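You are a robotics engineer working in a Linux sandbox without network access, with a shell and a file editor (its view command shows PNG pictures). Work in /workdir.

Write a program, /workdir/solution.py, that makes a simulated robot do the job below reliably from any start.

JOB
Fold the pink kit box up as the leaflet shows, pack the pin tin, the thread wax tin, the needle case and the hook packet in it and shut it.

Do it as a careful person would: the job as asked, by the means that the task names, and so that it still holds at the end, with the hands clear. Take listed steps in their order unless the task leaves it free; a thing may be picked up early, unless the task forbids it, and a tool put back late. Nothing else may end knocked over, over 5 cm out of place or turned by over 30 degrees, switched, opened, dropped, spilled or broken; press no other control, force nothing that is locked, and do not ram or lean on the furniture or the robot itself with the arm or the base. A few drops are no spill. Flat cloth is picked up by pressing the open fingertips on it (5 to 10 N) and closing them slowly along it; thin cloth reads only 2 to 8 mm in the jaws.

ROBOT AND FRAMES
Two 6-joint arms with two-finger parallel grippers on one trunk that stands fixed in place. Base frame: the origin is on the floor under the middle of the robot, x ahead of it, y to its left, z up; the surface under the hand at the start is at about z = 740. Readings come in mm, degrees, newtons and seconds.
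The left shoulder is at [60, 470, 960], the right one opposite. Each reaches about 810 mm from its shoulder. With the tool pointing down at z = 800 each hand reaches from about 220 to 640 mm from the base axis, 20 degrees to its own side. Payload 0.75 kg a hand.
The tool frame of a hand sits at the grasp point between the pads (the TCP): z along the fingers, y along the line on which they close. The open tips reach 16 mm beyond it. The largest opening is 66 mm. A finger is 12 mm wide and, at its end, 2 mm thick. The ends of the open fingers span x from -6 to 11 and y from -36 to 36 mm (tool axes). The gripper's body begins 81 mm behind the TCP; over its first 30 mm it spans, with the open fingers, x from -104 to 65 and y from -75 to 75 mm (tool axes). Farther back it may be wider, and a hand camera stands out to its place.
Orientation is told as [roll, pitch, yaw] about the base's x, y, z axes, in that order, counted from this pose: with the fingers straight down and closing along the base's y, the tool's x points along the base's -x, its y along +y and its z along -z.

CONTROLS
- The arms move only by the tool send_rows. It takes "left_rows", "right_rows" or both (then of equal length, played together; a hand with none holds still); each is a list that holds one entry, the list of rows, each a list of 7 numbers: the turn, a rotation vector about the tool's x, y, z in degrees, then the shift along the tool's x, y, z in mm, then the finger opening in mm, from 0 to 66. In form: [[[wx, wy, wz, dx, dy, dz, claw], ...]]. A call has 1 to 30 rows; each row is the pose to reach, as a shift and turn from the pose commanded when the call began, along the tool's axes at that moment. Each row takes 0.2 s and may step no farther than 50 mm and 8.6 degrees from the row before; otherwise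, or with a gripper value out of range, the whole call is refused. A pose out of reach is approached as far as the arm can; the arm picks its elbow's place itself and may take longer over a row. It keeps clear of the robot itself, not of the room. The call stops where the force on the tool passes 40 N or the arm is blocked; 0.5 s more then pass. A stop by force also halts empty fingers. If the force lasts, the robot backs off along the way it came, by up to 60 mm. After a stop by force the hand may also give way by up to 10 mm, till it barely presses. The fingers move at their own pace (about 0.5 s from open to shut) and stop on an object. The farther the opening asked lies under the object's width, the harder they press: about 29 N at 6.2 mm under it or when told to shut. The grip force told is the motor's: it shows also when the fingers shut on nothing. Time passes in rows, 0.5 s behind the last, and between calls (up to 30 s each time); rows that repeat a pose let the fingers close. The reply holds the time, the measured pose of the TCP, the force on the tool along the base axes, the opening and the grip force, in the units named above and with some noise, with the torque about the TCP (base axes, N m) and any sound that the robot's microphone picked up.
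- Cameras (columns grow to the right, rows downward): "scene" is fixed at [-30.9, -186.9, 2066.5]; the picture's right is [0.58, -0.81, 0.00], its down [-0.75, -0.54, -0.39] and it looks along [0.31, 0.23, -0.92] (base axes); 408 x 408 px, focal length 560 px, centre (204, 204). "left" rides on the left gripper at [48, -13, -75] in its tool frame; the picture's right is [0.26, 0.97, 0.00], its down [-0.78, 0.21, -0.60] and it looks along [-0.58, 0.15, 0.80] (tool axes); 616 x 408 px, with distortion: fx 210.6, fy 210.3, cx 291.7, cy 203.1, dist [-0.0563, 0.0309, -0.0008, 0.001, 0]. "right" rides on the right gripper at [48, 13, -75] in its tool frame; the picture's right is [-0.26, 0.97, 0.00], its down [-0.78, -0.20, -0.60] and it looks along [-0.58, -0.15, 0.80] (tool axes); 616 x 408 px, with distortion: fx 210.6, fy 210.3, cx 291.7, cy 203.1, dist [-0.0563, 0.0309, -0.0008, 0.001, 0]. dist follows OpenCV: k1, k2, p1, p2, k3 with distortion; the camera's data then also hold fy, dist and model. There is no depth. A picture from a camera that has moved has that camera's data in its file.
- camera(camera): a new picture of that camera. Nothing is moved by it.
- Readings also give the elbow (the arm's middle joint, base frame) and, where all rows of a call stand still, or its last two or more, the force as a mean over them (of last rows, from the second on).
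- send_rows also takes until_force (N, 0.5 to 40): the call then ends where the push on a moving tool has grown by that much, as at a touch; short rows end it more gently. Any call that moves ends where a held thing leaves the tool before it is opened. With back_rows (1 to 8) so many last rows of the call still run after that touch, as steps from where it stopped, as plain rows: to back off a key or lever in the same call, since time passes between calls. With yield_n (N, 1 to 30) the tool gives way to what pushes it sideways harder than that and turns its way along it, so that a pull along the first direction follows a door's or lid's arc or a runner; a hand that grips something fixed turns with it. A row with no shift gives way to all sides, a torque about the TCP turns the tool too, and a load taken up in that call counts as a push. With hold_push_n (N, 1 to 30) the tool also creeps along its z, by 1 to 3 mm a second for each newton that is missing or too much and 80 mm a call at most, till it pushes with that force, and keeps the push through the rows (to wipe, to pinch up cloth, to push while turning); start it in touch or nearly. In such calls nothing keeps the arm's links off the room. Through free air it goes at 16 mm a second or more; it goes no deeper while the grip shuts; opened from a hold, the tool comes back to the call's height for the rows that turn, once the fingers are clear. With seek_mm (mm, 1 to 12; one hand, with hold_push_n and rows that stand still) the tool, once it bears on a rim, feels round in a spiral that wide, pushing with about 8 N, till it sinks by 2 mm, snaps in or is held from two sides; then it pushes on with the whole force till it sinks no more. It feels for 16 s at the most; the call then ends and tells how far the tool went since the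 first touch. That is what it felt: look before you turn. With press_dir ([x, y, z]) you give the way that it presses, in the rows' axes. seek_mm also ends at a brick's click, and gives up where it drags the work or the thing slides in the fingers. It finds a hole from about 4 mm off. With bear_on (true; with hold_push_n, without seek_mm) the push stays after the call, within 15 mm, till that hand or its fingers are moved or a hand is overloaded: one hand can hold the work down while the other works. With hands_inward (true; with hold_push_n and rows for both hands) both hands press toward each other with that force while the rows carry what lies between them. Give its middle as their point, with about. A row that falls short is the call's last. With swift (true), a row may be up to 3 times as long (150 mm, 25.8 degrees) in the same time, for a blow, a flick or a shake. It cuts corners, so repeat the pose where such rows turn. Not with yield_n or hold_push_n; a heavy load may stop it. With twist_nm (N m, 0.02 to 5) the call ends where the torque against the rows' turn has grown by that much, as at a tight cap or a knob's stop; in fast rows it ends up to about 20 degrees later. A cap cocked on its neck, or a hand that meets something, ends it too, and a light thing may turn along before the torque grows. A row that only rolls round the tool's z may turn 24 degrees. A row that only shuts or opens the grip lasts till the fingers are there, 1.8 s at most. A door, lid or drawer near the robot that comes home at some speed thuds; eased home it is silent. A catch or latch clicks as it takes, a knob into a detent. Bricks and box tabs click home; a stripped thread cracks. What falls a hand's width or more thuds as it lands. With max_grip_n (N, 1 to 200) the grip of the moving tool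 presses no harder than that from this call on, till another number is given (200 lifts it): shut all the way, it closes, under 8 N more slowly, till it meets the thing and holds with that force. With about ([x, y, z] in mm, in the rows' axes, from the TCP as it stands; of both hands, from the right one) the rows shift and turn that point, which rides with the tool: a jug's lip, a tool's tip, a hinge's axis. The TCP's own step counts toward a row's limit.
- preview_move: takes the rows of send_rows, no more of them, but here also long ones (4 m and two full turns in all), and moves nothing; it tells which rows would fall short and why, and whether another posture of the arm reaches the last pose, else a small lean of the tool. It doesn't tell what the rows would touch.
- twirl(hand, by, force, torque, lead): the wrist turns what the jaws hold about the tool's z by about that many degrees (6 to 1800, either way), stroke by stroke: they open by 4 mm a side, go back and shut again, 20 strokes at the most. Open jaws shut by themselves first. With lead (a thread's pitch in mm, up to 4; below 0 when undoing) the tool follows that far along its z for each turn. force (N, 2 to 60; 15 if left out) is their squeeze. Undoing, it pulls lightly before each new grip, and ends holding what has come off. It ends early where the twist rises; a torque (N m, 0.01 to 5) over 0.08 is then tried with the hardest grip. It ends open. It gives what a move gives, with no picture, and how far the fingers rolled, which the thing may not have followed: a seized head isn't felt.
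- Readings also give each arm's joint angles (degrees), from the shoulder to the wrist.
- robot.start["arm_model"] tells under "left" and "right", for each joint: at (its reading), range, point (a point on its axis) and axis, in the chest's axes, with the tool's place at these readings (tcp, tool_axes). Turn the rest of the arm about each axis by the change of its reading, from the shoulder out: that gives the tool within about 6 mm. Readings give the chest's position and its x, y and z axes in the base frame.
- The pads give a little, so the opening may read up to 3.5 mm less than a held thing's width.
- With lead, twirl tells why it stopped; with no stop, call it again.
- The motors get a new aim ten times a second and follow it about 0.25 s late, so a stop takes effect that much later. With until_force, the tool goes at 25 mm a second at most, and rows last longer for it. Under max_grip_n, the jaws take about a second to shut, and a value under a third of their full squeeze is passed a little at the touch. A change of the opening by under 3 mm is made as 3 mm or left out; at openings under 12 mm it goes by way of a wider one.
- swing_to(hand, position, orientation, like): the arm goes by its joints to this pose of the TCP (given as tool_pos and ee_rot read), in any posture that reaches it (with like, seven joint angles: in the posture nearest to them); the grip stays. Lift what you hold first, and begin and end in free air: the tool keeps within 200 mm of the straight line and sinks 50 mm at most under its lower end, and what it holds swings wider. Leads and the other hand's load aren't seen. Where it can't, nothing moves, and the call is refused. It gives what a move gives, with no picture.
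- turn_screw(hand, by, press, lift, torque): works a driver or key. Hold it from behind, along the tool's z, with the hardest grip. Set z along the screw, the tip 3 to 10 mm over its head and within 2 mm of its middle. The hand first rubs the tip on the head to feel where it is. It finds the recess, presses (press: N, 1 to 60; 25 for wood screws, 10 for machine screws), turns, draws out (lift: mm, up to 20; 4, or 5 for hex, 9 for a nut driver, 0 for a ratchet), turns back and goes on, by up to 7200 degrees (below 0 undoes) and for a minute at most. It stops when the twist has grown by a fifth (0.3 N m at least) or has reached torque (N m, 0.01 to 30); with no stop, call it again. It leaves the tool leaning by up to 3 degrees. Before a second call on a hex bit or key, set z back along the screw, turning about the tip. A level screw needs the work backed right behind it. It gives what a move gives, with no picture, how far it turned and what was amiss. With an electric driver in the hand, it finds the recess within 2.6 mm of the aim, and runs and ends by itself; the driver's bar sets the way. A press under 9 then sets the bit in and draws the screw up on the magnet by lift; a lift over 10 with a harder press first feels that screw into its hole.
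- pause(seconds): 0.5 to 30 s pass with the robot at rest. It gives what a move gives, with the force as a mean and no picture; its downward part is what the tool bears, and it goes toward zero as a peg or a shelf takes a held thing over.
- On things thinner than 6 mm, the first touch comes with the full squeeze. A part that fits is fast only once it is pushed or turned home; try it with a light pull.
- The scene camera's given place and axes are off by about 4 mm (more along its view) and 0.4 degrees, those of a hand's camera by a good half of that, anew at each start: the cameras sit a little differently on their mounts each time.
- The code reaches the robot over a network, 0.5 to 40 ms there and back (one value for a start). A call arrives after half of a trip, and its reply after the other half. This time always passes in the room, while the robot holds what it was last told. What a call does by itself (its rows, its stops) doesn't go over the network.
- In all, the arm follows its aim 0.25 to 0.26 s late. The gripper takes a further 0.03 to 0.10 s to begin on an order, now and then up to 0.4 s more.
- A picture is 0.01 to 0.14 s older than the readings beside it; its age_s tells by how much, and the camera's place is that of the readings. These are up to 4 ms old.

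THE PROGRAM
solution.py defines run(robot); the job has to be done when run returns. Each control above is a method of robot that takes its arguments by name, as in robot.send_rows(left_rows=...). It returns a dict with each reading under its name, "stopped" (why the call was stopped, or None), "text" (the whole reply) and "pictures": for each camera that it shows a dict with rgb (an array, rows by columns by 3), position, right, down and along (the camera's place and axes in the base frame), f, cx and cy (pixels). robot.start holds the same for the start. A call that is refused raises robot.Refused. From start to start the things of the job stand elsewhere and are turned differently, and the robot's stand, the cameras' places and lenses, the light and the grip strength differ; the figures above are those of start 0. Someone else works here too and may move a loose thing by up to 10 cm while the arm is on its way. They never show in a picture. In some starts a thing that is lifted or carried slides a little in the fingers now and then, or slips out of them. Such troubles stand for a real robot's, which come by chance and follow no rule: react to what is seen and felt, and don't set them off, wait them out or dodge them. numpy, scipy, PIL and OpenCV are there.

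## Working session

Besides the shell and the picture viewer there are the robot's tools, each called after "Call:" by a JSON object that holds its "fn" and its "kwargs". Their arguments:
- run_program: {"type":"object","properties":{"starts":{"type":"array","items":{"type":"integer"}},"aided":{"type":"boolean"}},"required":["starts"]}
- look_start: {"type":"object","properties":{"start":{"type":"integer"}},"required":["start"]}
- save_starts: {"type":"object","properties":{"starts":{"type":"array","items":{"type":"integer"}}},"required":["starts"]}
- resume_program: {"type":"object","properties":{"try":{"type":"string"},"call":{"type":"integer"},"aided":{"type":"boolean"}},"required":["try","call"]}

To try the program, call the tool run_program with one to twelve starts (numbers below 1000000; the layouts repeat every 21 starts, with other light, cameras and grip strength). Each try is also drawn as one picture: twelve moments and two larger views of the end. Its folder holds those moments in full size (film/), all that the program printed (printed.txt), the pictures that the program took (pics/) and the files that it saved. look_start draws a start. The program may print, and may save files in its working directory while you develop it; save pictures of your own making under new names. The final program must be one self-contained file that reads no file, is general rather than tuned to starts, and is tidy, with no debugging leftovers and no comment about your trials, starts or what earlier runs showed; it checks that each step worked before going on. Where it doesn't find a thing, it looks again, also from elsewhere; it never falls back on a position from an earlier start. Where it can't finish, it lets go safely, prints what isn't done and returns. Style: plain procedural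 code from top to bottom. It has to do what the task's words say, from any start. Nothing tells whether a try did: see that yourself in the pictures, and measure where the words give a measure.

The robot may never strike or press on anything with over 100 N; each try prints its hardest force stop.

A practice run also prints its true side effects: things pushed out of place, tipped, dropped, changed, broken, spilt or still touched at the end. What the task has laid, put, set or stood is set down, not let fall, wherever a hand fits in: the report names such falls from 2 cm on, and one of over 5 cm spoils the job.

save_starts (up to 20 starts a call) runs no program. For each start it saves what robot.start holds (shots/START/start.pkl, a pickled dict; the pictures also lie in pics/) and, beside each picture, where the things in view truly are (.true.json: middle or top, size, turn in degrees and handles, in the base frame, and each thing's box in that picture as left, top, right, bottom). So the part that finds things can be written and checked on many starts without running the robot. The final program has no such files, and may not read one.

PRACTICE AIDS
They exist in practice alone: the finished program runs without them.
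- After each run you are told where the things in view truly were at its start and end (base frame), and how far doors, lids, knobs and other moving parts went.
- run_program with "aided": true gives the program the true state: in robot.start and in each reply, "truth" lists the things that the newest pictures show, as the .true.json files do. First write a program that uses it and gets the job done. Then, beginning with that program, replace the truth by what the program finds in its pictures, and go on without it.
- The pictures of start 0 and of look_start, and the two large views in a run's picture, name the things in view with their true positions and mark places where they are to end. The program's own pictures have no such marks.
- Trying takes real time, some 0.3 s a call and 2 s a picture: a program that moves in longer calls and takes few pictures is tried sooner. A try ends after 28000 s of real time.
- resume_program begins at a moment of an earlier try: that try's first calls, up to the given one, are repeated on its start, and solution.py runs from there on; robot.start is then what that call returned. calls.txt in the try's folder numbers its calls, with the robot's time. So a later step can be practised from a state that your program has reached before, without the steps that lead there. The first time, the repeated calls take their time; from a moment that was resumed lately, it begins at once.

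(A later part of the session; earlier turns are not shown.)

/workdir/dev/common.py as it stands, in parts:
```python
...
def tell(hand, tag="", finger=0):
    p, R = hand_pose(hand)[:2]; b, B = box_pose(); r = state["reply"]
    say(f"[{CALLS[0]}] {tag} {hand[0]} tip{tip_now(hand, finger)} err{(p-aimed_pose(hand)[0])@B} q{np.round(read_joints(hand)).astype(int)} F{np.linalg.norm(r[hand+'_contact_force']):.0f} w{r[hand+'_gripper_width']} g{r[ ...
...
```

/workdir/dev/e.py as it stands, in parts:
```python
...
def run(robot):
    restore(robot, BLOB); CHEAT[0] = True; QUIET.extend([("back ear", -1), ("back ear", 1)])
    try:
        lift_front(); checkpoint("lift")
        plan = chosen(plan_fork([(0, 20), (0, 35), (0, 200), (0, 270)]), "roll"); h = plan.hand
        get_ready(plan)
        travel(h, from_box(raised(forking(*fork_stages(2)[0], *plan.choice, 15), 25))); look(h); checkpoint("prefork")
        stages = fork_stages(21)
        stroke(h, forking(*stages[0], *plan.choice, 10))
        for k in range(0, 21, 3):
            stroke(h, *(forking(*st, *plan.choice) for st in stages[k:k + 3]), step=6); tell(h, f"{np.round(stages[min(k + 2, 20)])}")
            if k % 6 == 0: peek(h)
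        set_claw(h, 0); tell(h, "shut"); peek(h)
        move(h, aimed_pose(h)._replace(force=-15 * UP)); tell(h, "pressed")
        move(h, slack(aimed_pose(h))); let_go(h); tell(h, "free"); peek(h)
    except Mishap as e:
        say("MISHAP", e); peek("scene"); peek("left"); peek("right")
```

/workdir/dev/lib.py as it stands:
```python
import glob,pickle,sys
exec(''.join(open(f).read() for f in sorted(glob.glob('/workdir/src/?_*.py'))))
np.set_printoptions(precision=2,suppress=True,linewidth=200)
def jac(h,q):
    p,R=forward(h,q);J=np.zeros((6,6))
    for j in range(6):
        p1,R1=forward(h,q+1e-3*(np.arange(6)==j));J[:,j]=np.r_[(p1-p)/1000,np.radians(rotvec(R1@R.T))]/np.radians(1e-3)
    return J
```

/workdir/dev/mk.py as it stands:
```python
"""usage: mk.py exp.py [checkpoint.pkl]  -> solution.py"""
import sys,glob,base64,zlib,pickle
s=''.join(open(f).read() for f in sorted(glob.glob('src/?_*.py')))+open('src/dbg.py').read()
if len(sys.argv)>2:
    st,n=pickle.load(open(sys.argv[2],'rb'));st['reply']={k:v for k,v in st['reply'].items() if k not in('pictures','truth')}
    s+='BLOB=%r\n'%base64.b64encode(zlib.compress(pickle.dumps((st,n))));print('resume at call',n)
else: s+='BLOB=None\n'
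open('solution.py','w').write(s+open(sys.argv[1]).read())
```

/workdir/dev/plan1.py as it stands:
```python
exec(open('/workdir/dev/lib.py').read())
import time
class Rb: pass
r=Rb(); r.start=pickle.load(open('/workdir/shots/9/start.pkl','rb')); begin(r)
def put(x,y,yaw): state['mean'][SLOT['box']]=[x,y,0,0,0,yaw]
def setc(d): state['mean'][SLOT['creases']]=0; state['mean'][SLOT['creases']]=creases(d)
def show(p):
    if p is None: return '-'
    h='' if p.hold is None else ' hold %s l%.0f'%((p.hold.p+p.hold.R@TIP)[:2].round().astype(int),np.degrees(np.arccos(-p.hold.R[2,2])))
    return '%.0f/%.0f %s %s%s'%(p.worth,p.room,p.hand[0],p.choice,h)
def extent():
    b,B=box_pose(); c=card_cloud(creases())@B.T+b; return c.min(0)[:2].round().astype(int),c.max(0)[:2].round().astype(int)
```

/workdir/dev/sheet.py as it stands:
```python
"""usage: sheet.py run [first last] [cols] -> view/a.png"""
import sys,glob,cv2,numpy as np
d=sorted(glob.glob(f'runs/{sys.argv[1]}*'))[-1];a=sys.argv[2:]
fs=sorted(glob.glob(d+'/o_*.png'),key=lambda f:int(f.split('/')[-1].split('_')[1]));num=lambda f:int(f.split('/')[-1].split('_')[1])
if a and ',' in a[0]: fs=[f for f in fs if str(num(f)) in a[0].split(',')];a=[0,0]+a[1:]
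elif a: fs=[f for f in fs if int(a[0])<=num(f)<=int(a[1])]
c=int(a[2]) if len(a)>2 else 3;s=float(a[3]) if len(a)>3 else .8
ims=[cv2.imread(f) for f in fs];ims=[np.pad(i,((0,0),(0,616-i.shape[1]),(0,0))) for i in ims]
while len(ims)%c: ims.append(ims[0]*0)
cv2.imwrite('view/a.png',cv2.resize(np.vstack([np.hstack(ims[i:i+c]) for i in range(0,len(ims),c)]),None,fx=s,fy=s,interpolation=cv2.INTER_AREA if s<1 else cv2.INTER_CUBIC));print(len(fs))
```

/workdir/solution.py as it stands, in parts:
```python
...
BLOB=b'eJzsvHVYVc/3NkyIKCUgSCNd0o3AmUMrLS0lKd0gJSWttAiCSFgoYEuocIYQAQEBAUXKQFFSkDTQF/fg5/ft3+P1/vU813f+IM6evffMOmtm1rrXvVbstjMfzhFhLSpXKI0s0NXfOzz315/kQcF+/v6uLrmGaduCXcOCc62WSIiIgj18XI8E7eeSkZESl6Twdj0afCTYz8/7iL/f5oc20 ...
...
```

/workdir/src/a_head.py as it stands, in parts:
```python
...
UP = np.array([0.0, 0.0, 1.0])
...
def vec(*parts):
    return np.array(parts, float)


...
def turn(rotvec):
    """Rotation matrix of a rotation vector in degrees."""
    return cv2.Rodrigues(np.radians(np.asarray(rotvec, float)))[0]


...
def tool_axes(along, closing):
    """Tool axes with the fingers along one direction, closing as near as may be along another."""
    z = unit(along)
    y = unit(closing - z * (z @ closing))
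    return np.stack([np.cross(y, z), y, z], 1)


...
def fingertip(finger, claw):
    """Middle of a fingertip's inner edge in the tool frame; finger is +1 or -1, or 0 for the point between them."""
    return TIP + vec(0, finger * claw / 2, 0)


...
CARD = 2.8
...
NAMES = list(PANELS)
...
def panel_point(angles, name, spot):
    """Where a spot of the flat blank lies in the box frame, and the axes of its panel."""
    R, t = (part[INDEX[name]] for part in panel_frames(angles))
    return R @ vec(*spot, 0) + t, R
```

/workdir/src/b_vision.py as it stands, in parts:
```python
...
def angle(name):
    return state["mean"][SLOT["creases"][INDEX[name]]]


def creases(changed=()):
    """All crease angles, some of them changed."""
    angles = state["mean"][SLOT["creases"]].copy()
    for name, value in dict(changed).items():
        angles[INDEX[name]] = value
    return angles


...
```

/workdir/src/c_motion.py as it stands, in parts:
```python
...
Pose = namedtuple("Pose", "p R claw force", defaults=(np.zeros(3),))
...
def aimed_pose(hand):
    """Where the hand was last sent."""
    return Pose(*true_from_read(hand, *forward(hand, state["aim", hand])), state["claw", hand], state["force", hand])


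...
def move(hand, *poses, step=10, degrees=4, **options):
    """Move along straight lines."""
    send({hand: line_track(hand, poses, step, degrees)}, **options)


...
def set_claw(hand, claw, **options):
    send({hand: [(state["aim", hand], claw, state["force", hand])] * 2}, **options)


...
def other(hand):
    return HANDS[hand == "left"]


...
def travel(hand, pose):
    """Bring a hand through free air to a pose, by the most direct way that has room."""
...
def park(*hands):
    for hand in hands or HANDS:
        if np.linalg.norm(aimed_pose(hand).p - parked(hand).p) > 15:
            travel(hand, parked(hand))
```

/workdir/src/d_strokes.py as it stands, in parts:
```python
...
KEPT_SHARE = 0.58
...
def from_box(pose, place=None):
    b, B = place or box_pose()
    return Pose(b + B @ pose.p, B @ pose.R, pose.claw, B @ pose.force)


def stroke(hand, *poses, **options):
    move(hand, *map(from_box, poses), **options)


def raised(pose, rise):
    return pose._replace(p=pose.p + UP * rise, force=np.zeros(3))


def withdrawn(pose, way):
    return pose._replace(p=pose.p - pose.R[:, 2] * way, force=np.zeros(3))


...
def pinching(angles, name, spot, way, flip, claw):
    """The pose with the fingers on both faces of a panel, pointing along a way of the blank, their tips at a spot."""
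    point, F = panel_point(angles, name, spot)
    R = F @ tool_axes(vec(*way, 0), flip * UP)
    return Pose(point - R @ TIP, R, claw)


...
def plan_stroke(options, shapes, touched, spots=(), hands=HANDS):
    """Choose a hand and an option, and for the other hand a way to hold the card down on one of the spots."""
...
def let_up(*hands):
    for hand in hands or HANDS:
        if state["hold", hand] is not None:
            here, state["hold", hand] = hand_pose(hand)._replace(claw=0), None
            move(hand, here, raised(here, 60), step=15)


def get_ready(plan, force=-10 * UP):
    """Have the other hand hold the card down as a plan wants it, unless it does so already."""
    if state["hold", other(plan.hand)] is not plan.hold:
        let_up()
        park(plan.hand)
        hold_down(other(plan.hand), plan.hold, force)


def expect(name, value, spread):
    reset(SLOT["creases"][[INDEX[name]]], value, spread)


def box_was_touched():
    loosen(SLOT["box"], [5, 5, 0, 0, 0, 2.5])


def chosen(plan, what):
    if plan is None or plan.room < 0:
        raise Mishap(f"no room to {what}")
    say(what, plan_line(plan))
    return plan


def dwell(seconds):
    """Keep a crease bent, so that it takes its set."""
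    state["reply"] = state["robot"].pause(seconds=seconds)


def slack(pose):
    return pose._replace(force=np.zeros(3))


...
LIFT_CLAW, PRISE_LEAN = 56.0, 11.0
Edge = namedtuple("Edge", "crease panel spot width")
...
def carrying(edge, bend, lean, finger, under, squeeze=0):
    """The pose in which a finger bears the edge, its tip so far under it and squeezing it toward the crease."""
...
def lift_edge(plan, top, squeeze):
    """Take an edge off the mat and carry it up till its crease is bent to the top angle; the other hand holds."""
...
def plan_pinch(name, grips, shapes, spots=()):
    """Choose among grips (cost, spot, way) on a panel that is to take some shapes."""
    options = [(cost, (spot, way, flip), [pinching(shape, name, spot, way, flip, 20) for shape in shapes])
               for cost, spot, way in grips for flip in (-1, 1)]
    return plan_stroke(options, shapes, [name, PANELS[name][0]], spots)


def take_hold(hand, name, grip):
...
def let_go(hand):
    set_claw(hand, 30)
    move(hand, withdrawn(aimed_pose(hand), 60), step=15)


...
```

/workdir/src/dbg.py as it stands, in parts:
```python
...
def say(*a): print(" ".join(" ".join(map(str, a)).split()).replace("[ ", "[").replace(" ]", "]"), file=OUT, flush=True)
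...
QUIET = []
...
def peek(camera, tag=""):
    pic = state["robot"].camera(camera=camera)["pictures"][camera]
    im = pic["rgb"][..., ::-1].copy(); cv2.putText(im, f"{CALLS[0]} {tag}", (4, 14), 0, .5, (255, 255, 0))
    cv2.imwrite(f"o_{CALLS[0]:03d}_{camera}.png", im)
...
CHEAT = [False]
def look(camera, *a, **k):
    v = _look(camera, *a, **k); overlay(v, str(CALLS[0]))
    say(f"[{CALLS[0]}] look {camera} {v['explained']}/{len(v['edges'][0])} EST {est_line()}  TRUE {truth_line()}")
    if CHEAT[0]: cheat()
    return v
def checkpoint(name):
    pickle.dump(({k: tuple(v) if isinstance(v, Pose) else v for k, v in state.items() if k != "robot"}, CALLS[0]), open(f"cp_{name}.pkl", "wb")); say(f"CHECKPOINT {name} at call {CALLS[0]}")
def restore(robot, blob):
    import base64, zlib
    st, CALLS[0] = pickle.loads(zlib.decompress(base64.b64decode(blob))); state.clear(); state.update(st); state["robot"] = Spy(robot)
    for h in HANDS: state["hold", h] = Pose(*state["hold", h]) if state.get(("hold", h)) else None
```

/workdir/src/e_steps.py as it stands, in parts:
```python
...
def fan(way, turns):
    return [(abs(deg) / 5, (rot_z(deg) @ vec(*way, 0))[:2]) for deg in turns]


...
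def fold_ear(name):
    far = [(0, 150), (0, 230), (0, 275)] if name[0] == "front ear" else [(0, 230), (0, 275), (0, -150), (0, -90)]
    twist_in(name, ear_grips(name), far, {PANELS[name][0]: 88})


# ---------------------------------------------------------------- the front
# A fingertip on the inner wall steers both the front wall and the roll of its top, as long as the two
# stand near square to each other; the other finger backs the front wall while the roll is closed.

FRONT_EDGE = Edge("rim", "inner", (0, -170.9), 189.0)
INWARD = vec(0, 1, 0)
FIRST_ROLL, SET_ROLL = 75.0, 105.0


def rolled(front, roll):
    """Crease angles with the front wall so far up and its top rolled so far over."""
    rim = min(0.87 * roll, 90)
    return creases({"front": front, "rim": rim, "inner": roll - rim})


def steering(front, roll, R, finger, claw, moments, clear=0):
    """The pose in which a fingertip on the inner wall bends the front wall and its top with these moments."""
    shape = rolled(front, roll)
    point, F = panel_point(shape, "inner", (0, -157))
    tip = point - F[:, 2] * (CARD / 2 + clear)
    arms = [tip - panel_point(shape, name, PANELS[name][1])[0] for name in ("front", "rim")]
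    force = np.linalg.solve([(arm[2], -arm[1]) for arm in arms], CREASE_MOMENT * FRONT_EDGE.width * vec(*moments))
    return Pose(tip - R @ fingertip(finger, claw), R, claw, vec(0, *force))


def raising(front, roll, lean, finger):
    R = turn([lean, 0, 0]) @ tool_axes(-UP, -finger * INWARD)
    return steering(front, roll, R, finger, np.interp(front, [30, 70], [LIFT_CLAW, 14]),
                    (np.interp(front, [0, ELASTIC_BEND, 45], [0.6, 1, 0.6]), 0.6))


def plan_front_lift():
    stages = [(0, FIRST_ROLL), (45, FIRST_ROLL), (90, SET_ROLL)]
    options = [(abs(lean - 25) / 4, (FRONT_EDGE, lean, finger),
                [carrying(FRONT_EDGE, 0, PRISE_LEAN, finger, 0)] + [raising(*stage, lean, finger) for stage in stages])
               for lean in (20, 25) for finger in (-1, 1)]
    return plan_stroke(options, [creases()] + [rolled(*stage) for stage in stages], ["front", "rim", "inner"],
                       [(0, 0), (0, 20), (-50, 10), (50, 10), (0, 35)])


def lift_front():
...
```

View /workdir/view/a.png

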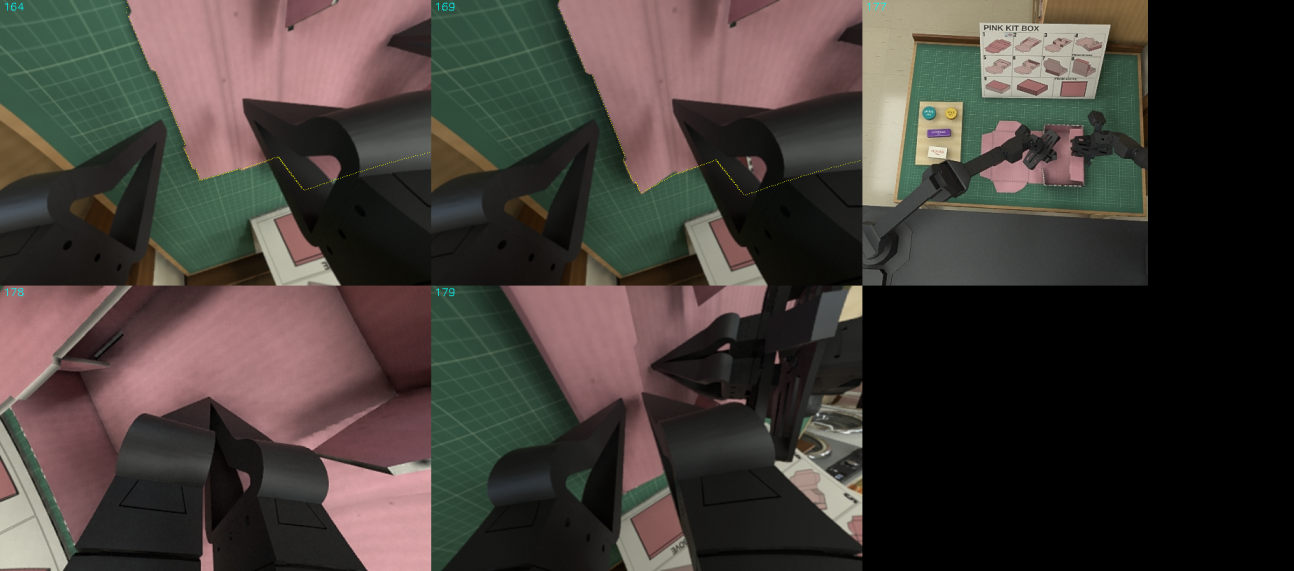

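```bash
cd /workdir; python3 - <<'EOF'
p='src/e_steps.py'; s=open(p).read()
s=s[:s.index('# ---------------------------------------------------------------- the front')]
s+='''# ---------------------------------------------------------------- the front
# Either crease of the wall top may give first, so only their sum, the roll, is steered.

FRONT_EDGE = Edge("rim", "inner", (0, -170.9), 189.0)
INWARD = vec(0, 1, 0)
FIRST_ROLL, SET_ROLL = 68.0, 108.0


def rolled(front, roll):
    """Crease angles with the front wall so far up and its top rolled so far over."""
    return creases({"front": front, "rim": roll / 2, "inner": roll / 2})


def roll_now():
    return angle("rim") + angle("inner")


def expect_front(front, roll):
    for name, value, spread in (("front", front, 8), ("rim", roll / 2, 15), ("inner", roll / 2, 15)):
        expect(name, value, spread)
    box_was_touched()


def on_inner_wall(front, roll, y, clear=0):
    point, F = panel_point(rolled(front, roll), "inner", (0, y))
    return point - F[:, 2] * (CARD / 2 + clear)


def raising(front, roll, lean, finger):
    """A fingertip behind the half raised inner wall pushes the front wall up."""
    R = turn([lean, 0, 0]) @ tool_axes(-UP, -finger * INWARD)
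    push = panel_point(rolled(front, roll), "inner", (0, 0))[1][:, 2] * np.interp(front, [15, 45], [3.5, 2.5])
    return Pose(on_inner_wall(front, roll, -155) - R @ fingertip(finger, LIFT_CLAW), R, LIFT_CLAW, push)


def plan_front_lift():
    stages = [(0, FIRST_ROLL), (35, FIRST_ROLL), (70, FIRST_ROLL)]
    options = [(abs(lean - 25) / 4, (FRONT_EDGE, lean, finger),
                [carrying(FRONT_EDGE, 0, PRISE_LEAN, finger, 0)] + [raising(*stage, lean, finger) for stage in stages])
               for lean in (20, 25) for finger in (-1, 1)]
    return plan_stroke(options, [creases()] + [rolled(*stage) for stage in stages], ["front", "rim", "inner"],
                       [(0, 0), (0, 20), (-50, 10), (50, 10), (0, 35)])


def lift_front():
    plan = chosen(plan_front_lift(), "lift the front wall")
    get_ready(plan, vec(0, -4, -18))
    lift_edge(plan, FIRST_ROLL - 12, 6)
    stroke(plan.hand, *(raising(front, FIRST_ROLL, *plan.choice[1:]) for front in np.linspace(10, 72, 10)))
    tell(plan.hand, "up"); dwell(3); tell(plan.hand, "held")
    way = [slack(raising(*(k * vec(72, FIRST_ROLL)), *plan.choice[1:])) for k in np.linspace(1, KEPT_SHARE - 0.1, 5)]
    stroke(plan.hand, *way, withdrawn(way[-1], 40), step=20)
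    expect_front(*(KEPT_SHARE * vec(72, FIRST_ROLL)))
    tell(plan.hand, "free")
    look(plan.hand)


def top_bends(n):
    return [rolled(np.interp(k, [0, 0.3], [angle("front"), 35]), roll_now() + (SET_ROLL - roll_now()) * k)
            for k in np.linspace(0, 1, n)]


def plan_top_bend():
    grips = [(cost, (0, -146), way) for cost, way in fan((0, 1), (0, -15, 15, -30, 30))]
    return plan_pinch("inner", grips, top_bends(4))


def bend_top():
    """Pinch the inner wall and turn it in, with the foot of the front wall pressed on the mat."""
    plan = chosen(plan_top_bend(), "bend the wall top")
    let_up()
    park(other(plan.hand))
    take_hold(plan.hand, "inner", plan.choice)
    poses = [pinching(shape, "inner", *plan.choice, 0) for shape in top_bends(12)]
    stroke(plan.hand, *(pose._replace(force=-UP * min(4, 2 * k)) for k, pose in enumerate(poses)), step=20, degrees=7)
    tell(plan.hand, "twisted"); dwell(4); peek(plan.hand); tell(plan.hand, "held")
    stroke(plan.hand, *(pinching(rolled(38, roll), "inner", *plan.choice, 0)
                        for roll in np.linspace(SET_ROLL, KEPT_SHARE * SET_ROLL, 7)[1:]), step=20, degrees=8.2)
    expect_front(40, KEPT_SHARE * SET_ROLL)
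    let_go(plan.hand)
    tell(plan.hand, "free")
    look(plan.hand)


def forking(front, roll, finger, tilt, clear=0):
    """One fingertip rolls the inner wall down while the other finger bears the front wall."""
    slant = np.interp(roll, [120, 160], [12, 0])
    R = turn([np.interp(roll, [70, 100], [25, 90 - front + slant]), 0, 0]) @ turn([0, tilt, 0]) @ tool_axes(-UP, finger * INWARD)
    tip, (foot, F) = on_inner_wall(front, roll, -158, clear), panel_point(rolled(front, roll), "front", (0, -71.6))
    claw = ((tip - foot) @ F[:, 2] + CARD / 2) / np.cos(np.radians(slant)) + np.interp(roll, [90, 103], [14, 0])
    push = np.interp(roll, [60, 100], [0, 1]) * (F @ vec(0, 3.5, 1))
    return Pose(tip - R @ fingertip(finger, claw), R, claw, push)


def fork_stages(n):
    keys = [0, 0.25, 0.55, 0.7, 0.85, 1]
    return [(np.interp(k, keys, [angle("front"), 52, 82, 85, 88, 90]), np.interp(k, keys, [roll_now(), 103, 106, 128, 155, 180]))
            for k in np.linspace(0, 1, n)]


def plan_fork(spots):
    stages = fork_stages(5)
    options = [(abs(tilt) / 4, (finger, tilt), [forking(*stage, finger, tilt) for stage in stages])
               for finger in (-1, 1) for tilt in (0, -12, 12, -24, 24)]
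    return plan_stroke(options, [rolled(*stage) for stage in stages], NAMES, spots)
'''
open(p,'w').write(s)
EOF
cat > /tmp/t.py <<'EOF'
exec(open('/workdir/dev/plan1.py').read())
def sh(p): return '-' if p is None else '%.0f%s'%(p.worth,p.hand[0])
base={(n,s):81 for n in ("side","front ear","back ear") for s in (-1,1)}
for place in ((360,-195,2),(360,-150,0),(385,-115,0),(350,-15,184),(380,-60,180),(400,-20,160),(400,-10,165),(370,-10,170),(360,-120,195),(370,-150,195)):
    put(*place); setc(base); a=plan_front_lift(); e=extent()
    setc({**base,"front":42,"rim":20,"inner":20}); b=plan_top_bend()
    setc({**base,"front":40,"rim":31,"inner":31}); c=plan_fork([(0,20),(0,0),(0,35)]); d=plan_fork([(0,200),(0,270)])
    print(place,e,'lift',sh(a),'bend',sh(b),'fork',sh(c),sh(d))
for st in fork_stages(11): p=forking(*st,1,0); print(np.round(st),p.p+p.R@fingertip(1,p.claw),p.p+p.R@fingertip(-1,p.claw),round(p.claw),p.force)
EOF
python3 /tmp/t.py
cat dev/common.py > dev/e.py; cat >> dev/e.py <<'EOF'
def run(robot):
    restore(robot, BLOB); CHEAT[0] = True; QUIET.extend([("back ear", -1), ("back ear", 1)])
    try:
        lift_front(); checkpoint("lift")
        bend_top(); checkpoint("bend")
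        plan = chosen(plan_fork([(0, 20), (0, 35), (0, 200), (0, 270)]), "roll"); h = plan.hand
        get_ready(plan)
        travel(h, from_box(raised(forking(*fork_stages(2)[0], *plan.choice, 15), 25))); look(h); checkpoint("prefork")
        stages = fork_stages(27)
        stroke(h, forking(*stages[0], *plan.choice, 10))
        for k in range(0, 27, 3):
            stroke(h, *(forking(*st, *plan.choice) for st in stages[k:k + 3]), step=6); tell(h, f"{np.round(stages[k + 2])}")
            if k % 6 == 0: peek(h)
        set_claw(h, 0); tell(h, "shut"); peek(h)
        move(h, aimed_pose(h)._replace(force=-15 * UP)); tell(h, "pressed")
        move(h, slack(aimed_pose(h))); let_go(h); tell(h, "free"); peek(h)
    except Mishap as e:
        say("MISHAP", e); peek("scene"); peek("left"); peek("right")
EOF
python3 dev/mk.py dev/e.py runs/029_start9/cp_m3.pkl
```

```text
(360, -195, 2) (array([ 220, -371]), array([486, 100])) lift 10r bend 25r fork 9r 25r
(360, -150, 0) (array([ 228, -324]), array([492, 142])) lift 18r bend 25r fork 20r 25r
(385, -115, 0) (array([ 253, -289]), array([517, 177])) lift 19r bend 25r fork 20r 25r
(350, -15, 184) (array([ 230, -312]), array([498, 163])) lift 20l bend -1l fork 20l 25l
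(380, -60, 180) (array([ 248, -352]), array([512, 114])) lift 20l bend -3r fork 15l 22l
(400, -20, 160) (array([ 198, -320]), array([544, 171])) lift 19l bend 15l fork 16l 22l
(400, -10, 165) (array([ 214, -311]), array([532, 178])) lift 20l bend 14l fork 20l 25l
(370, -10, 170) (array([ 200, -310]), array([490, 174])) lift 20l bend 13l fork 18l 25l
(360, -120, 195) (array([ 228, -422]), array([546,  68])) lift 20l bend 21r fork -6l -4l
(370, -150, 195) (array([ 238, -452]), array([556,  38])) lift 13l bend 25r fork - -
[40. 62.] [   0.   -105.43   69.85] [   0.   -147.85   50.07] 47 [ 0.    0.17 -0.07]
[45. 78.] [  0.   -90.3   69.16] [   0.   -132.67   40.57] 51 [ 0.    1.47 -0.81]
[50. 95.] [  0.   -77.08  64.21] [   0.   -109.16   29.02] 48 [ 0.    2.64 -1.76]
[ 57. 104.] [  0.   -66.32  59.95] [  0.   -93.59  32.69] 39 [ 0.    2.74 -2.39]
[ 67. 104.] [  0.   -56.07  57.58] [  0.  -87.6  35.5] 38 [ 0.    2.29 -2.83]
[ 77. 106.] [  0.   -46.5   53.44] [  0.   -81.3   37.21] 38 [ 0.    1.76 -3.19]
[ 83. 113.] [  0.   -41.64  45.93] [  0.   -76.98  33.76] 37 [ 0.    1.42 -3.35]
[ 85. 128.] [  0.   -42.78  36.73] [  0.   -75.35  28.25] 34 [ 0.   1.3 -3.4]
[ 87. 146.] [  0.   -47.69  27.33] [  0.   -74.19  23.98] 27 [ 0.    1.18 -3.44]
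[ 89. 163.] [  0.   -55.02  20.99] [  0.   -73.45  20.56] 18 [ 0.    1.08 -3.48]
[ 90. 180.] [  0.  -63.5  17.9] [  0.  -73.   17.9] 9 [ 0.   1.  -3.5]
resume at call 158
```

Call:
{"fn": "resume_program", "kwargs": {"try": "029_start9", "call": 158, "aided": true}}

```text
start 9: the program ran to its end; ended at 415 s after 49 calls; force stops 1, the hardest at 40 N; side effects: kitbox front is still touched; kitbox inner is still touched; picture: runs/032_start9/film.png
truly, at the start (base frame, mm): pink kit box middle [448.0, -71.0, 741.0], turned 0.0 degrees; pin tin middle [528.0, 374.0, 757.0], turned -88.0 degrees; pink kit box inside top [448.0, -69.0, 743.0], turned 0.0 degrees; thread wax tin middle [532.0, 294.0, 757.0], turned -88.0 degrees; needle case middle [455.0, 331.0, 757.0], turned -84.0 degrees; hook packet middle [382.0, 328.0, 757.0], turned -93.0 degrees; notions board middle [460.0, 331.0, 744.0], turned -88.0 degrees; pink kit box left side middle [328.0, -71.0, 741.0], turned to 0.0 degrees (shut 90.0, open 0.0); pink kit box left back ear middle [328.0, 25.0, 741.0], turned to 0.0 degrees (shut 90.0, open 0.0); pink kit box lid flap middle [449.0, 201.0, 741.0], turned to 0.0 degrees (shut 90.0, open 0.0); pink kit box left lid wing middle [339.0, 119.0, 741.0], turned to 0.0 degrees (shut 90.0, open 0.0); pink kit box left front ear middle [328.0, -168.0, 741.0], turned to -0.0 degrees (shut 90.0, open 0.0); pink kit box back wall middle [449.0, 25.0, 741.0], turned to -0.0 degrees (shut 90.0, open 0.0); pink kit box lid middle [449.0, 115.0, 741.0], turned to 0.0 degrees (shut 90.0, open 0.0); pink kit box front wall middle [448.0, -167.0, 741.0], turned to -0.0 degrees (shut 90.0, open 0.0); pink kit box wall top middle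 [448.0, -194.0, 741.0], turned to -0.0 degrees (shut 90.0, open 0.0)
truly, at the end (base frame, mm): pink kit box middle [397.0, -114.0, 742.0], turned 2.0 degrees; pin tin middle [528.0, 374.0, 757.0], turned -88.0 degrees; pink kit box inside top [397.0, -112.0, 743.0], turned 2.0 degrees; thread wax tin middle [532.0, 294.0, 757.0], turned -88.0 degrees; needle case middle [455.0, 331.0, 757.0], turned -84.0 degrees; hook packet middle [382.0, 328.0, 757.0], turned -93.0 degrees; pink kit box wall top middle [400.0, -183.0, 793.0], turned to 10.2 degrees (shut 90.0, open 0.0); pink kit box inner wall middle [399.0, -159.0, 793.0], turned to 85.8 degrees (shut 90.0, open 0.0); pink kit box lid middle [390.0, 72.0, 741.0], turned to -0.0 degrees (shut 90.0, open 0.0); pink kit box front wall middle [400.0, -184.0, 766.0], turned to 91.9 degrees (shut 90.0, open 0.0); pink kit box lid flap middle [386.0, 158.0, 742.0], turned to 0.2 degrees (shut 90.0, open 0.0); pink kit box back wall middle [393.0, -18.0, 742.0], turned to -0.0 degrees (shut 90.0, open 0.0); pink kit box right lid wing middle [499.0, 80.0, 742.0], turned to 0.1 degrees (shut 90.0, open 0.0); pink kit box left lid wing middle [279.0, 71.0, 742.0], turned to 0.3 degrees (shut 90.0, open 0.0); pink kit box right side middle [497.0, -110.0, 765.0], turned to 81.3 degrees (shut 90.0, open 0.0); pink kit box left side middle [297.0, -118.0, 765.0], turned to 80.4 degrees (shut 90.0, open 0.0)
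truly, parts that move: pink kit box left side turns from 90 (shut) to 0 (open) degrees: 0 at the start, 0 to 80.9 on the way, 80.4 at the end; pink kit box left back ear turns from 90 (shut) to 0 (open) degrees: 0 at the start, 0 to 81.7 on the way, 81.7 at the end; pink kit box lid flap turns from 90 (shut) to 0 (open) degrees: 0 at the start, 0 to 0.2 on the way, 0.2 at the end; pink kit box left lid wing turns from 90 (shut) to 0 (open) degrees: 0 at the start, 0 to 0.3 on the way, 0.3 at the end; pink kit box left front ear turns from 90 (shut) to 0 (open) degrees: -0 at the start, -0 to 101.5 on the way, 100.3 at the end; pink kit box back wall turns from 90 (shut) to 0 (open) degrees: -0 at the start, -0 to -0 on the way, -0 at the end; pink kit box lid turns from 90 (shut) to 0 (open) degrees: 0 at the start, 0 to 0 on the way, -0 at the end; pink kit box front wall turns from 90 (shut) to 0 (open) degrees: -0 at the start, -0 to 92.4 on the way, 91.9 at the end
```

```bash
cd /workdir; cat runs/032_start9/dbg.txt | sed 's/ssi-=81 fea-=82 ssi+=79 fea+=81//g'; python3 dev/sheet.py 032 170 999 4 0.7
```

```text
lift the front wall PLAN 19/22 r (Edge(crease='rim', panel='inner', spot=(0, -170.9), width=189.0), 25, -1) hold [0 20] l35
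[164] look right 377/404 EST [382.5 -121.7 0.3] lid=1  TRUE (393,-119,1,1) 
[166] push 8.0 r tip[-3.1 -170.1 -1.3] err[-2.3 -1.5 -1.8] q[28 27 117 18 29 12] F31 w57.4 g8.0 (393,-119,1,1) 
[167] prised r tip[-2.1 -147.9 39.9] err[-1.9 1.8 2.2] q[30 22 115 16 35 18] F15 w56.3 g4.3 (393,-118,1,1) rim=13 inner=46 
[169] look right 326/362 EST [385. -120.6 0.6] rim=14 lid=1  TRUE (393,-118,1,1) inner=20 
[171] up r tip[-2.6 -36.3 70.] err[-2.4 2.1 -2.5] q[35 22 108 33 37 9] F14 w54.9 g0.4 (393,-118,1,1) front=88 rim=8 inner=32 ssi-=79 fea-=89 ssi+=78 fea+=89
[172] held r tip[-1.8 -35.1 69.8] err[-1.7 3.2 -2.6] q[35 23 108 32 37 10] F10 w55.2 g0.8 (393,-118,1,1) front=89 rim=7 inner=30 ssi-=79 fea-=89 ssi+=78 fea+=89
[173] free r tip[-1.8 -116.9 92.3] err[-1.6 2.4 -2.9] q[24 14 116 33 41 -1] F7 w54.9 g0.1 (393,-118,1,1) front=48 rim=3 inner=22 ssi-=79 fea-=82 ssi+=78 fea+=82
[174] look right 121/121 EST [386.2 -119.3 0.8] front=46 rim=11 inner=16 lid=1  TRUE (393,-118,1,1) front=48 rim=3 inner=22 ssi-=79 fea-=82 ssi+=78 fea+=82
CHECKPOINT lift at call 174
bend the wall top PLAN 25/25 r ((0, -146), array([0., 1.]), 1)
[178] look right 273/273 EST [386.9 -119.3 0.9] front=48 rim=4 inner=22 lid=1 ssi-=79 fea-=82 ssi+=77 fea+=82 TRUE (393,-118,2,1) front=48 rim=3 inner=22 ssi-=79 fea-=82 ssi+=78 fea+=82
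[181] twisted r tip[1.4 -94.6 44.9] err[1.2 0.9 0.1] q[53 57 65 -32 98 58] F19 w1.7 g33.2 (395,-115,2,2) front=39 rim=13 inner=90 ssi-=79 fea-=82 ssi+=78 fea+=82
[183] held r tip[1.6 -93.7 45.1] err[1.3 1.8 0.3] q[53 57 65 -32 98 57] F15 w1.7 g33.0 (395,-114,2,2) front=40 rim=12 inner=91 ssi-=79 fea-=82 ssi+=78 fea+=82
[186] free r tip[2.1 -96.5 108.9] err[2. 0.7 -3.3] q[42 25 93 -10 65 45] F8 w29.7 g0.1 (395,-115,2,2) front=40 rim=3 inner=51 ssi-=79 fea-=82 ssi+=78 fea+=82
[187] look right 48/114 EST [388.1 -118.9 1.1] front=39 rim=28 inner=30 lid=1 ssi-=79 fea-=82 ssi+=78 fea+=82 TRUE (395,-115,2,2) front=40 rim=3 inner=51 ssi-=79 fea-=82 ssi+=78 fea+=82
CHECKPOINT bend at call 187
roll PLAN 23/25 r (1, 0) hold [0 200] l0
[193] look right 216/216 EST [387.4 -118.5 0.9] front=43 rim=1 inner=50 lid=1 ssi-=79 fea-=82 ssi+=77 fea+=82 TRUE (395,-115,2,2) front=40 rim=3 inner=51 fea-=82 fea+=82
CHECKPOINT prefork at call 193
[195] [44. 69.] r tip[-1.5 -116.4 49.1] err[-1.4 2.5 0.] q[24 21 117 39 35 -8] F10 w49.0 g0.0 (395,-115,2,2) front=54 rim=3 inner=54 fea-=82 fea+=82
[197] [49. 92.] r tip[-2.8 -92.2 28.3] err[-2.5 4.5 1.] q[18 28 120 73 42 -45] F6 w52.1 g0.4 (395,-115,2,2) front=65 rim=6 inner=70 fea-=83 fea+=82
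[198] [58. 104.] r tip[-3.2 -74.7 31.2] err[-2.9 4.6 0.2] q[21 29 119 74 40 -42] F3 w39.2 g0.9 (395,-115,2,2) front=73 rim=8 inner=85 fea-=85 fea+=85
[200] [69. 105.] r tip[-3.6 -65.6 34.5] err[-3.4 4.3 0.] q[27 26 115 55 33 -20] F4 w39.2 g1.3 (395,-115,1,2) front=84 rim=9 inner=85 fea-=90 fea+=100
[201] [81. 106.] r tip[-1.6 -57.8 38.2] err[-1.5 3.1 1.6] q[34 26 109 31 33 7] F19 w38.9 g0.1 (395,-115,1,2) front=92 rim=10 inner=84 fea-=100 fea+=110
[203] [84. 121.] r tip[-0.3 -54.1 39.8] err[-0.4 4.7 10.7] q[35 27 108 25 34 13] F31 w35.8 g0.0 (395,-115,1,2) front=92 rim=14 inner=81 fea-=102 fea+=111
[204] stopped in row 3 (right hand): the force on the tool passed its limit at 40 N (the readings are from after the stop); the commanded pose is now the measured one
MISHAP stopped in row 3 (right hand): the force on the tool passed its limit at 40 N (the readings are from after the stop); the commanded pose is now the measured one
11
```

View /workdir/view/a.png

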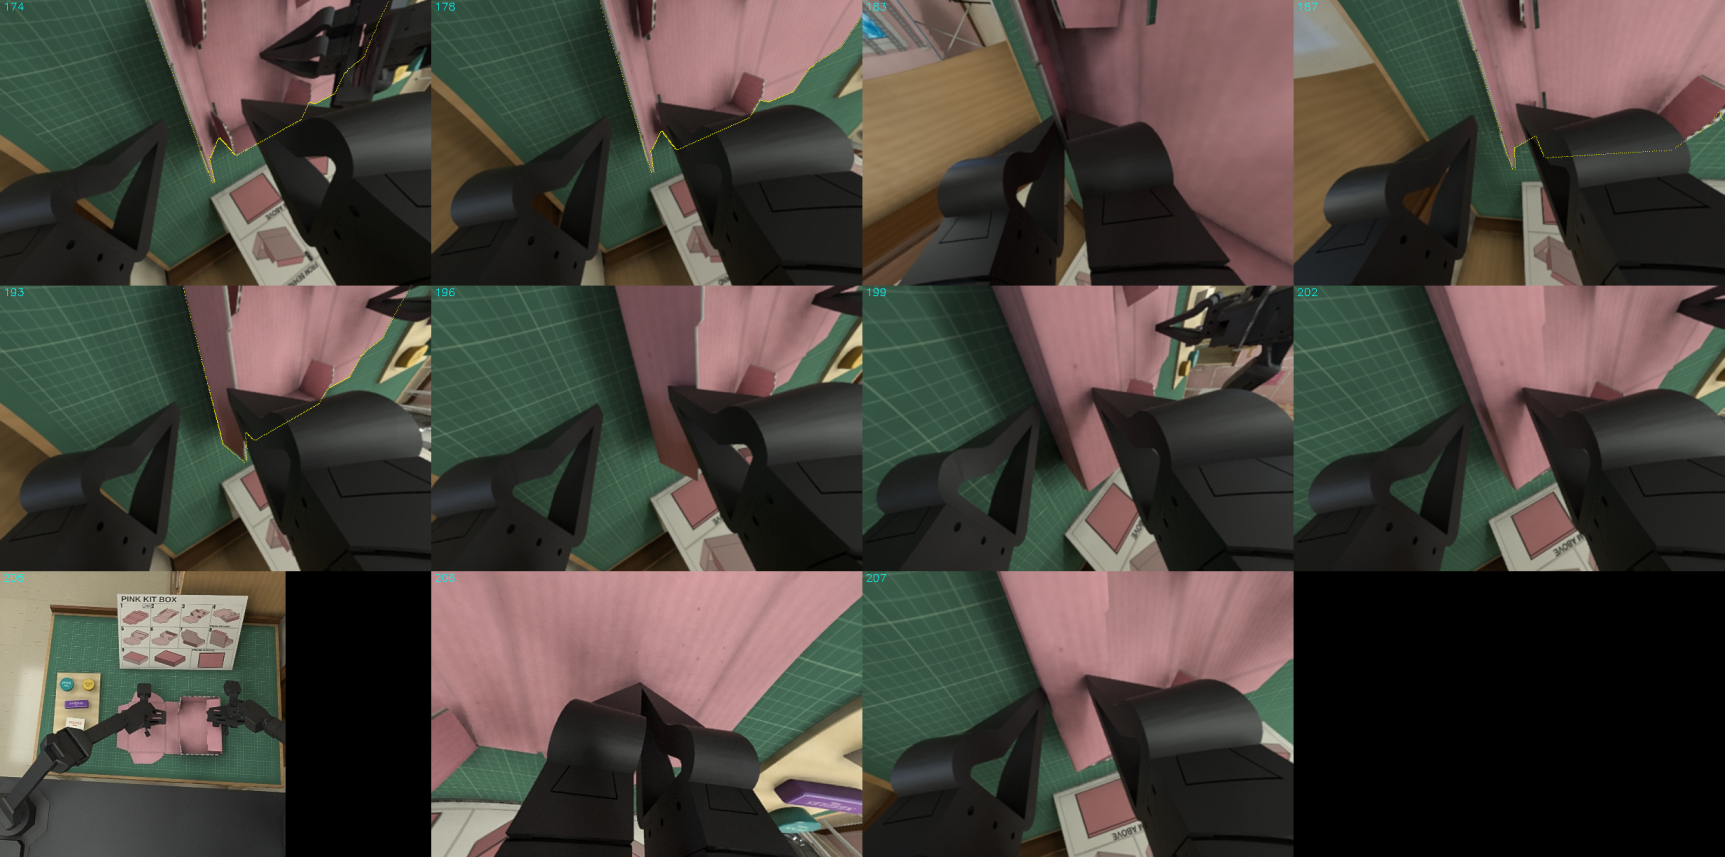

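```bash
cd /workdir; python3 - <<'EOF'
p='src/e_steps.py'; s=open(p).read()
s=s[:s.index('def forking')]
s+='''def forking(front, roll, spot, finger, tilt, clear=0):
    """One fingertip rolls the inner wall down while the other finger bears the front wall."""
    slant = np.interp(roll, [100, 160], [18, 0])
    R = turn([min(90 - front + slant, 36), 0, 0]) @ turn([0, tilt, 0]) @ tool_axes(-UP, finger * INWARD)
    tip, (foot, F) = on_inner_wall(front, roll, spot, clear + 1), panel_point(rolled(front, roll), "front", (0, -71.6))
    claw = ((tip - foot) @ F[:, 2] + CARD / 2) / np.cos(np.radians(slant)) + np.interp(front, [55, 72], [10, 0])
    return Pose(tip - R @ fingertip(finger, claw), R, claw, -UP * np.interp(roll, [65, 100, 130], [0, 2.5, 4]))


def fork_stages(n):
    """Front wall, roll and the fingertip's spot: the wall stays short of square till the sides are drawn upright."""
    keys = np.array([(angle("front"), roll_now(), -164), (52, 72, -164), (68, 86, -160), (83, 88, -153), (83, 110, -153),
                     (84, 132, -153), (87, 158, -153), (90, 180, -156)])
    return np.transpose([np.interp(np.linspace(0, len(keys) - 1, n), range(len(keys)), column) for column in keys.T])


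def plan_fork(spots):
    stages = fork_stages(5)
    options = [(abs(tilt) / 4, (finger, tilt), [forking(*stage, finger, tilt) for stage in stages])
               for finger in (-1, 1) for tilt in (0, -12, 12, -24, 24)]
    return plan_stroke(options, [rolled(*stage[:2]) for stage in stages], NAMES, spots)
'''
open(p,'w').write(s)
EOF
cat dev/common.py > dev/e.py; cat >> dev/e.py <<'EOF'
def run(robot):
    restore(robot, BLOB); CHEAT[0] = True; QUIET.extend([("back ear", -1), ("back ear", 1)])
    try:
        h = "right"; choice = (1, 0)
        stages = fork_stages(22)
        stroke(h, forking(*stages[0], *choice, 10))
        for k in range(1, 22, 3):
            stroke(h, *(forking(*st, *choice) for st in stages[k:k + 3]), step=6); tell(h, f"{np.round(stages[k + 2])}")
            if k > 9: peek("left")
        set_claw(h, 0); tell(h, "shut"); peek(h)
        move(h, aimed_pose(h)._replace(force=-15 * UP)); tell(h, "pressed")
        move(h, slack(aimed_pose(h))); let_go(h); tell(h, "free"); peek(h); checkpoint("front")
    except Mishap as e:
        say("MISHAP", e); peek("scene"); peek("left"); peek("right")
EOF
python3 dev/mk.py dev/e.py runs/032_start9/cp_prefork.pkl
```

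```text
resume at call 193
```

Call:
{"fn": "resume_program", "kwargs": {"try": "032_start9", "call": 193, "aided": true}}

```text
start 9: the program ran to its end; ended at 416 s after 14 calls; force stops 1, the hardest at 40 N; side effects: kitbox front is still touched; kitbox inner is still touched; picture: runs/033_start9/film.png
truly, at the start (base frame, mm): pink kit box middle [448.0, -71.0, 741.0], turned 0.0 degrees; pin tin middle [528.0, 374.0, 757.0], turned -88.0 degrees; pink kit box inside top [448.0, -69.0, 743.0], turned 0.0 degrees; thread wax tin middle [532.0, 294.0, 757.0], turned -88.0 degrees; needle case middle [455.0, 331.0, 757.0], turned -84.0 degrees; hook packet middle [382.0, 328.0, 757.0], turned -93.0 degrees; notions board middle [460.0, 331.0, 744.0], turned -88.0 degrees; pink kit box left side middle [328.0, -71.0, 741.0], turned to 0.0 degrees (shut 90.0, open 0.0); pink kit box left back ear middle [328.0, 25.0, 741.0], turned to 0.0 degrees (shut 90.0, open 0.0); pink kit box lid flap middle [449.0, 201.0, 741.0], turned to 0.0 degrees (shut 90.0, open 0.0); pink kit box left lid wing middle [339.0, 119.0, 741.0], turned to 0.0 degrees (shut 90.0, open 0.0); pink kit box left front ear middle [328.0, -168.0, 741.0], turned to -0.0 degrees (shut 90.0, open 0.0); pink kit box back wall middle [449.0, 25.0, 741.0], turned to -0.0 degrees (shut 90.0, open 0.0); pink kit box lid middle [449.0, 115.0, 741.0], turned to 0.0 degrees (shut 90.0, open 0.0); pink kit box front wall middle [448.0, -167.0, 741.0], turned to -0.0 degrees (shut 90.0, open 0.0); pink kit box wall top middle [448.0, -194.0, 741.0], turned to -0.0 degrees (shut 90.0, open 0.0)
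truly, at the end (base frame, mm): pink kit box middle [396.0, -114.0, 741.0], turned 2.0 degrees; pin tin middle [528.0, 374.0, 757.0], turned -88.0 degrees; pink kit box inside top [396.0, -113.0, 743.0], turned 2.0 degrees; thread wax tin middle [532.0, 294.0, 757.0], turned -88.0 degrees; needle case middle [455.0, 331.0, 757.0], turned -84.0 degrees; hook packet middle [382.0, 328.0, 757.0], turned -93.0 degrees; pink kit box wall top middle [398.0, -184.0, 793.0], turned to 18.5 degrees (shut 90.0, open 0.0); pink kit box inner wall middle [398.0, -168.0, 778.0], turned to 120.3 degrees (shut 90.0, open 0.0); pink kit box lid middle [389.0, 72.0, 741.0], turned to -0.0 degrees (shut 90.0, open 0.0); pink kit box lid flap middle [386.0, 158.0, 742.0], turned to 0.2 degrees (shut 90.0, open 0.0); pink kit box back wall middle [392.0, -19.0, 741.0], turned to 0.0 degrees (shut 90.0, open 0.0); pink kit box right lid wing middle [499.0, 79.0, 742.0], turned to 0.1 degrees (shut 90.0, open 0.0); pink kit box left lid wing middle [279.0, 71.0, 742.0], turned to 0.3 degrees (shut 90.0, open 0.0); pink kit box right side middle [494.0, -111.0, 766.0], turned to 84.9 degrees (shut 90.0, open 0.0); pink kit box left side middle [297.0, -118.0, 766.0], turned to 84.8 degrees (shut 90.0, open 0.0); pink kit box right back ear middle [465.0, -39.0, 768.0], turned to 81.4 degrees (shut 90.0, open 0.0)
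truly, parts that move: pink kit box left side turns from 90 (shut) to 0 (open) degrees: 0 at the start, 0 to 84.8 on the way, 84.8 at the end; pink kit box left back ear turns from 90 (shut) to 0 (open) degrees: 0 at the start, 0 to 81.7 on the way, 81.7 at the end; pink kit box lid flap turns from 90 (shut) to 0 (open) degrees: 0 at the start, 0 to 0.2 on the way, 0.2 at the end; pink kit box left lid wing turns from 90 (shut) to 0 (open) degrees: 0 at the start, 0 to 0.3 on the way, 0.3 at the end; pink kit box left front ear turns from 90 (shut) to 0 (open) degrees: -0 at the start, -0 to 94.4 on the way, 90.2 at the end; pink kit box back wall turns from 90 (shut) to 0 (open) degrees: -0 at the start, -0 to -0 on the way, 0 at the end; pink kit box lid turns from 90 (shut) to 0 (open) degrees: 0 at the start, 0 to 0 on the way, -0 at the end; pink kit box front wall turns from 90 (shut) to 0 (open) degrees: -0 at the start, -0 to 91.1 on the way, 90.3 at the end
```

```bash
cd /workdir; cat runs/033_start9/dbg.txt | sed 's/ssi-=81 fea-=82 ssi+=79 fea+=81//g'; python3 dev/sheet.py 033 170 999 3 0.9
```

```text
[195] [52. 72. -164.] r tip[-2.3 -102.1 45.4] err[-2.1 1.5 -1.] q[21 23 119 58 38 -28] F10 w52.1 g0.0 (395,-115,2,2) front=60 rim=3 inner=57 fea-=82 fea+=82
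[196] [68. 86. -160.] r tip[-2.5 -73.7 41.3] err[-2.3 2.1 -0.9] q[25 25 117 59 35 -25] F11 w43.4 g0.5 (395,-115,2,2) front=73 rim=7 inner=74 fea-=85 fea+=85
[197] [83. 88. -153.] r tip[-2.6 -61.4 44.2] err[-2.4 1.7 -1.3] q[32 25 111 38 33 0] F12 w34.2 g2.0 (395,-115,1,2) front=81 rim=8 inner=84 fea-=87 fea+=90
[198] [83. 110. -153.] r tip[-2.2 -56.6 40.8] err[-2. 5. 4.6] q[33 26 110 33 33 5] F16 w34.7 g4.0 (395,-115,1,2) front=87 rim=8 inner=87 fea-=90 fea+=98
[200] [84. 132. -153.] r tip[-2.3 -53.4 41.2] err[-2.4 8.4 10.9] q[37 27 106 19 35 20] F25 w33.0 g11.5 (395,-115,1,2) front=91 rim=7 inner=92 fea-=94 fea+=103
[202] [87. 158. -153.] r tip[0. -58.6 37.1] err[-0.1 5.5 10.8] q[41 30 100 4 43 36] F30 w21.8 g8.9 (395,-115,1,2) front=91 rim=16 inner=115 fea-=91 fea+=91
[204] stopped in row 3 (right hand): the force on the tool passed its limit at 40 N (the readings are from after the stop); the commanded pose is now the measured one
MISHAP stopped in row 3 (right hand): the force on the tool passed its limit at 40 N (the readings are from after the stop); the commanded pose is now the measured one
6
```

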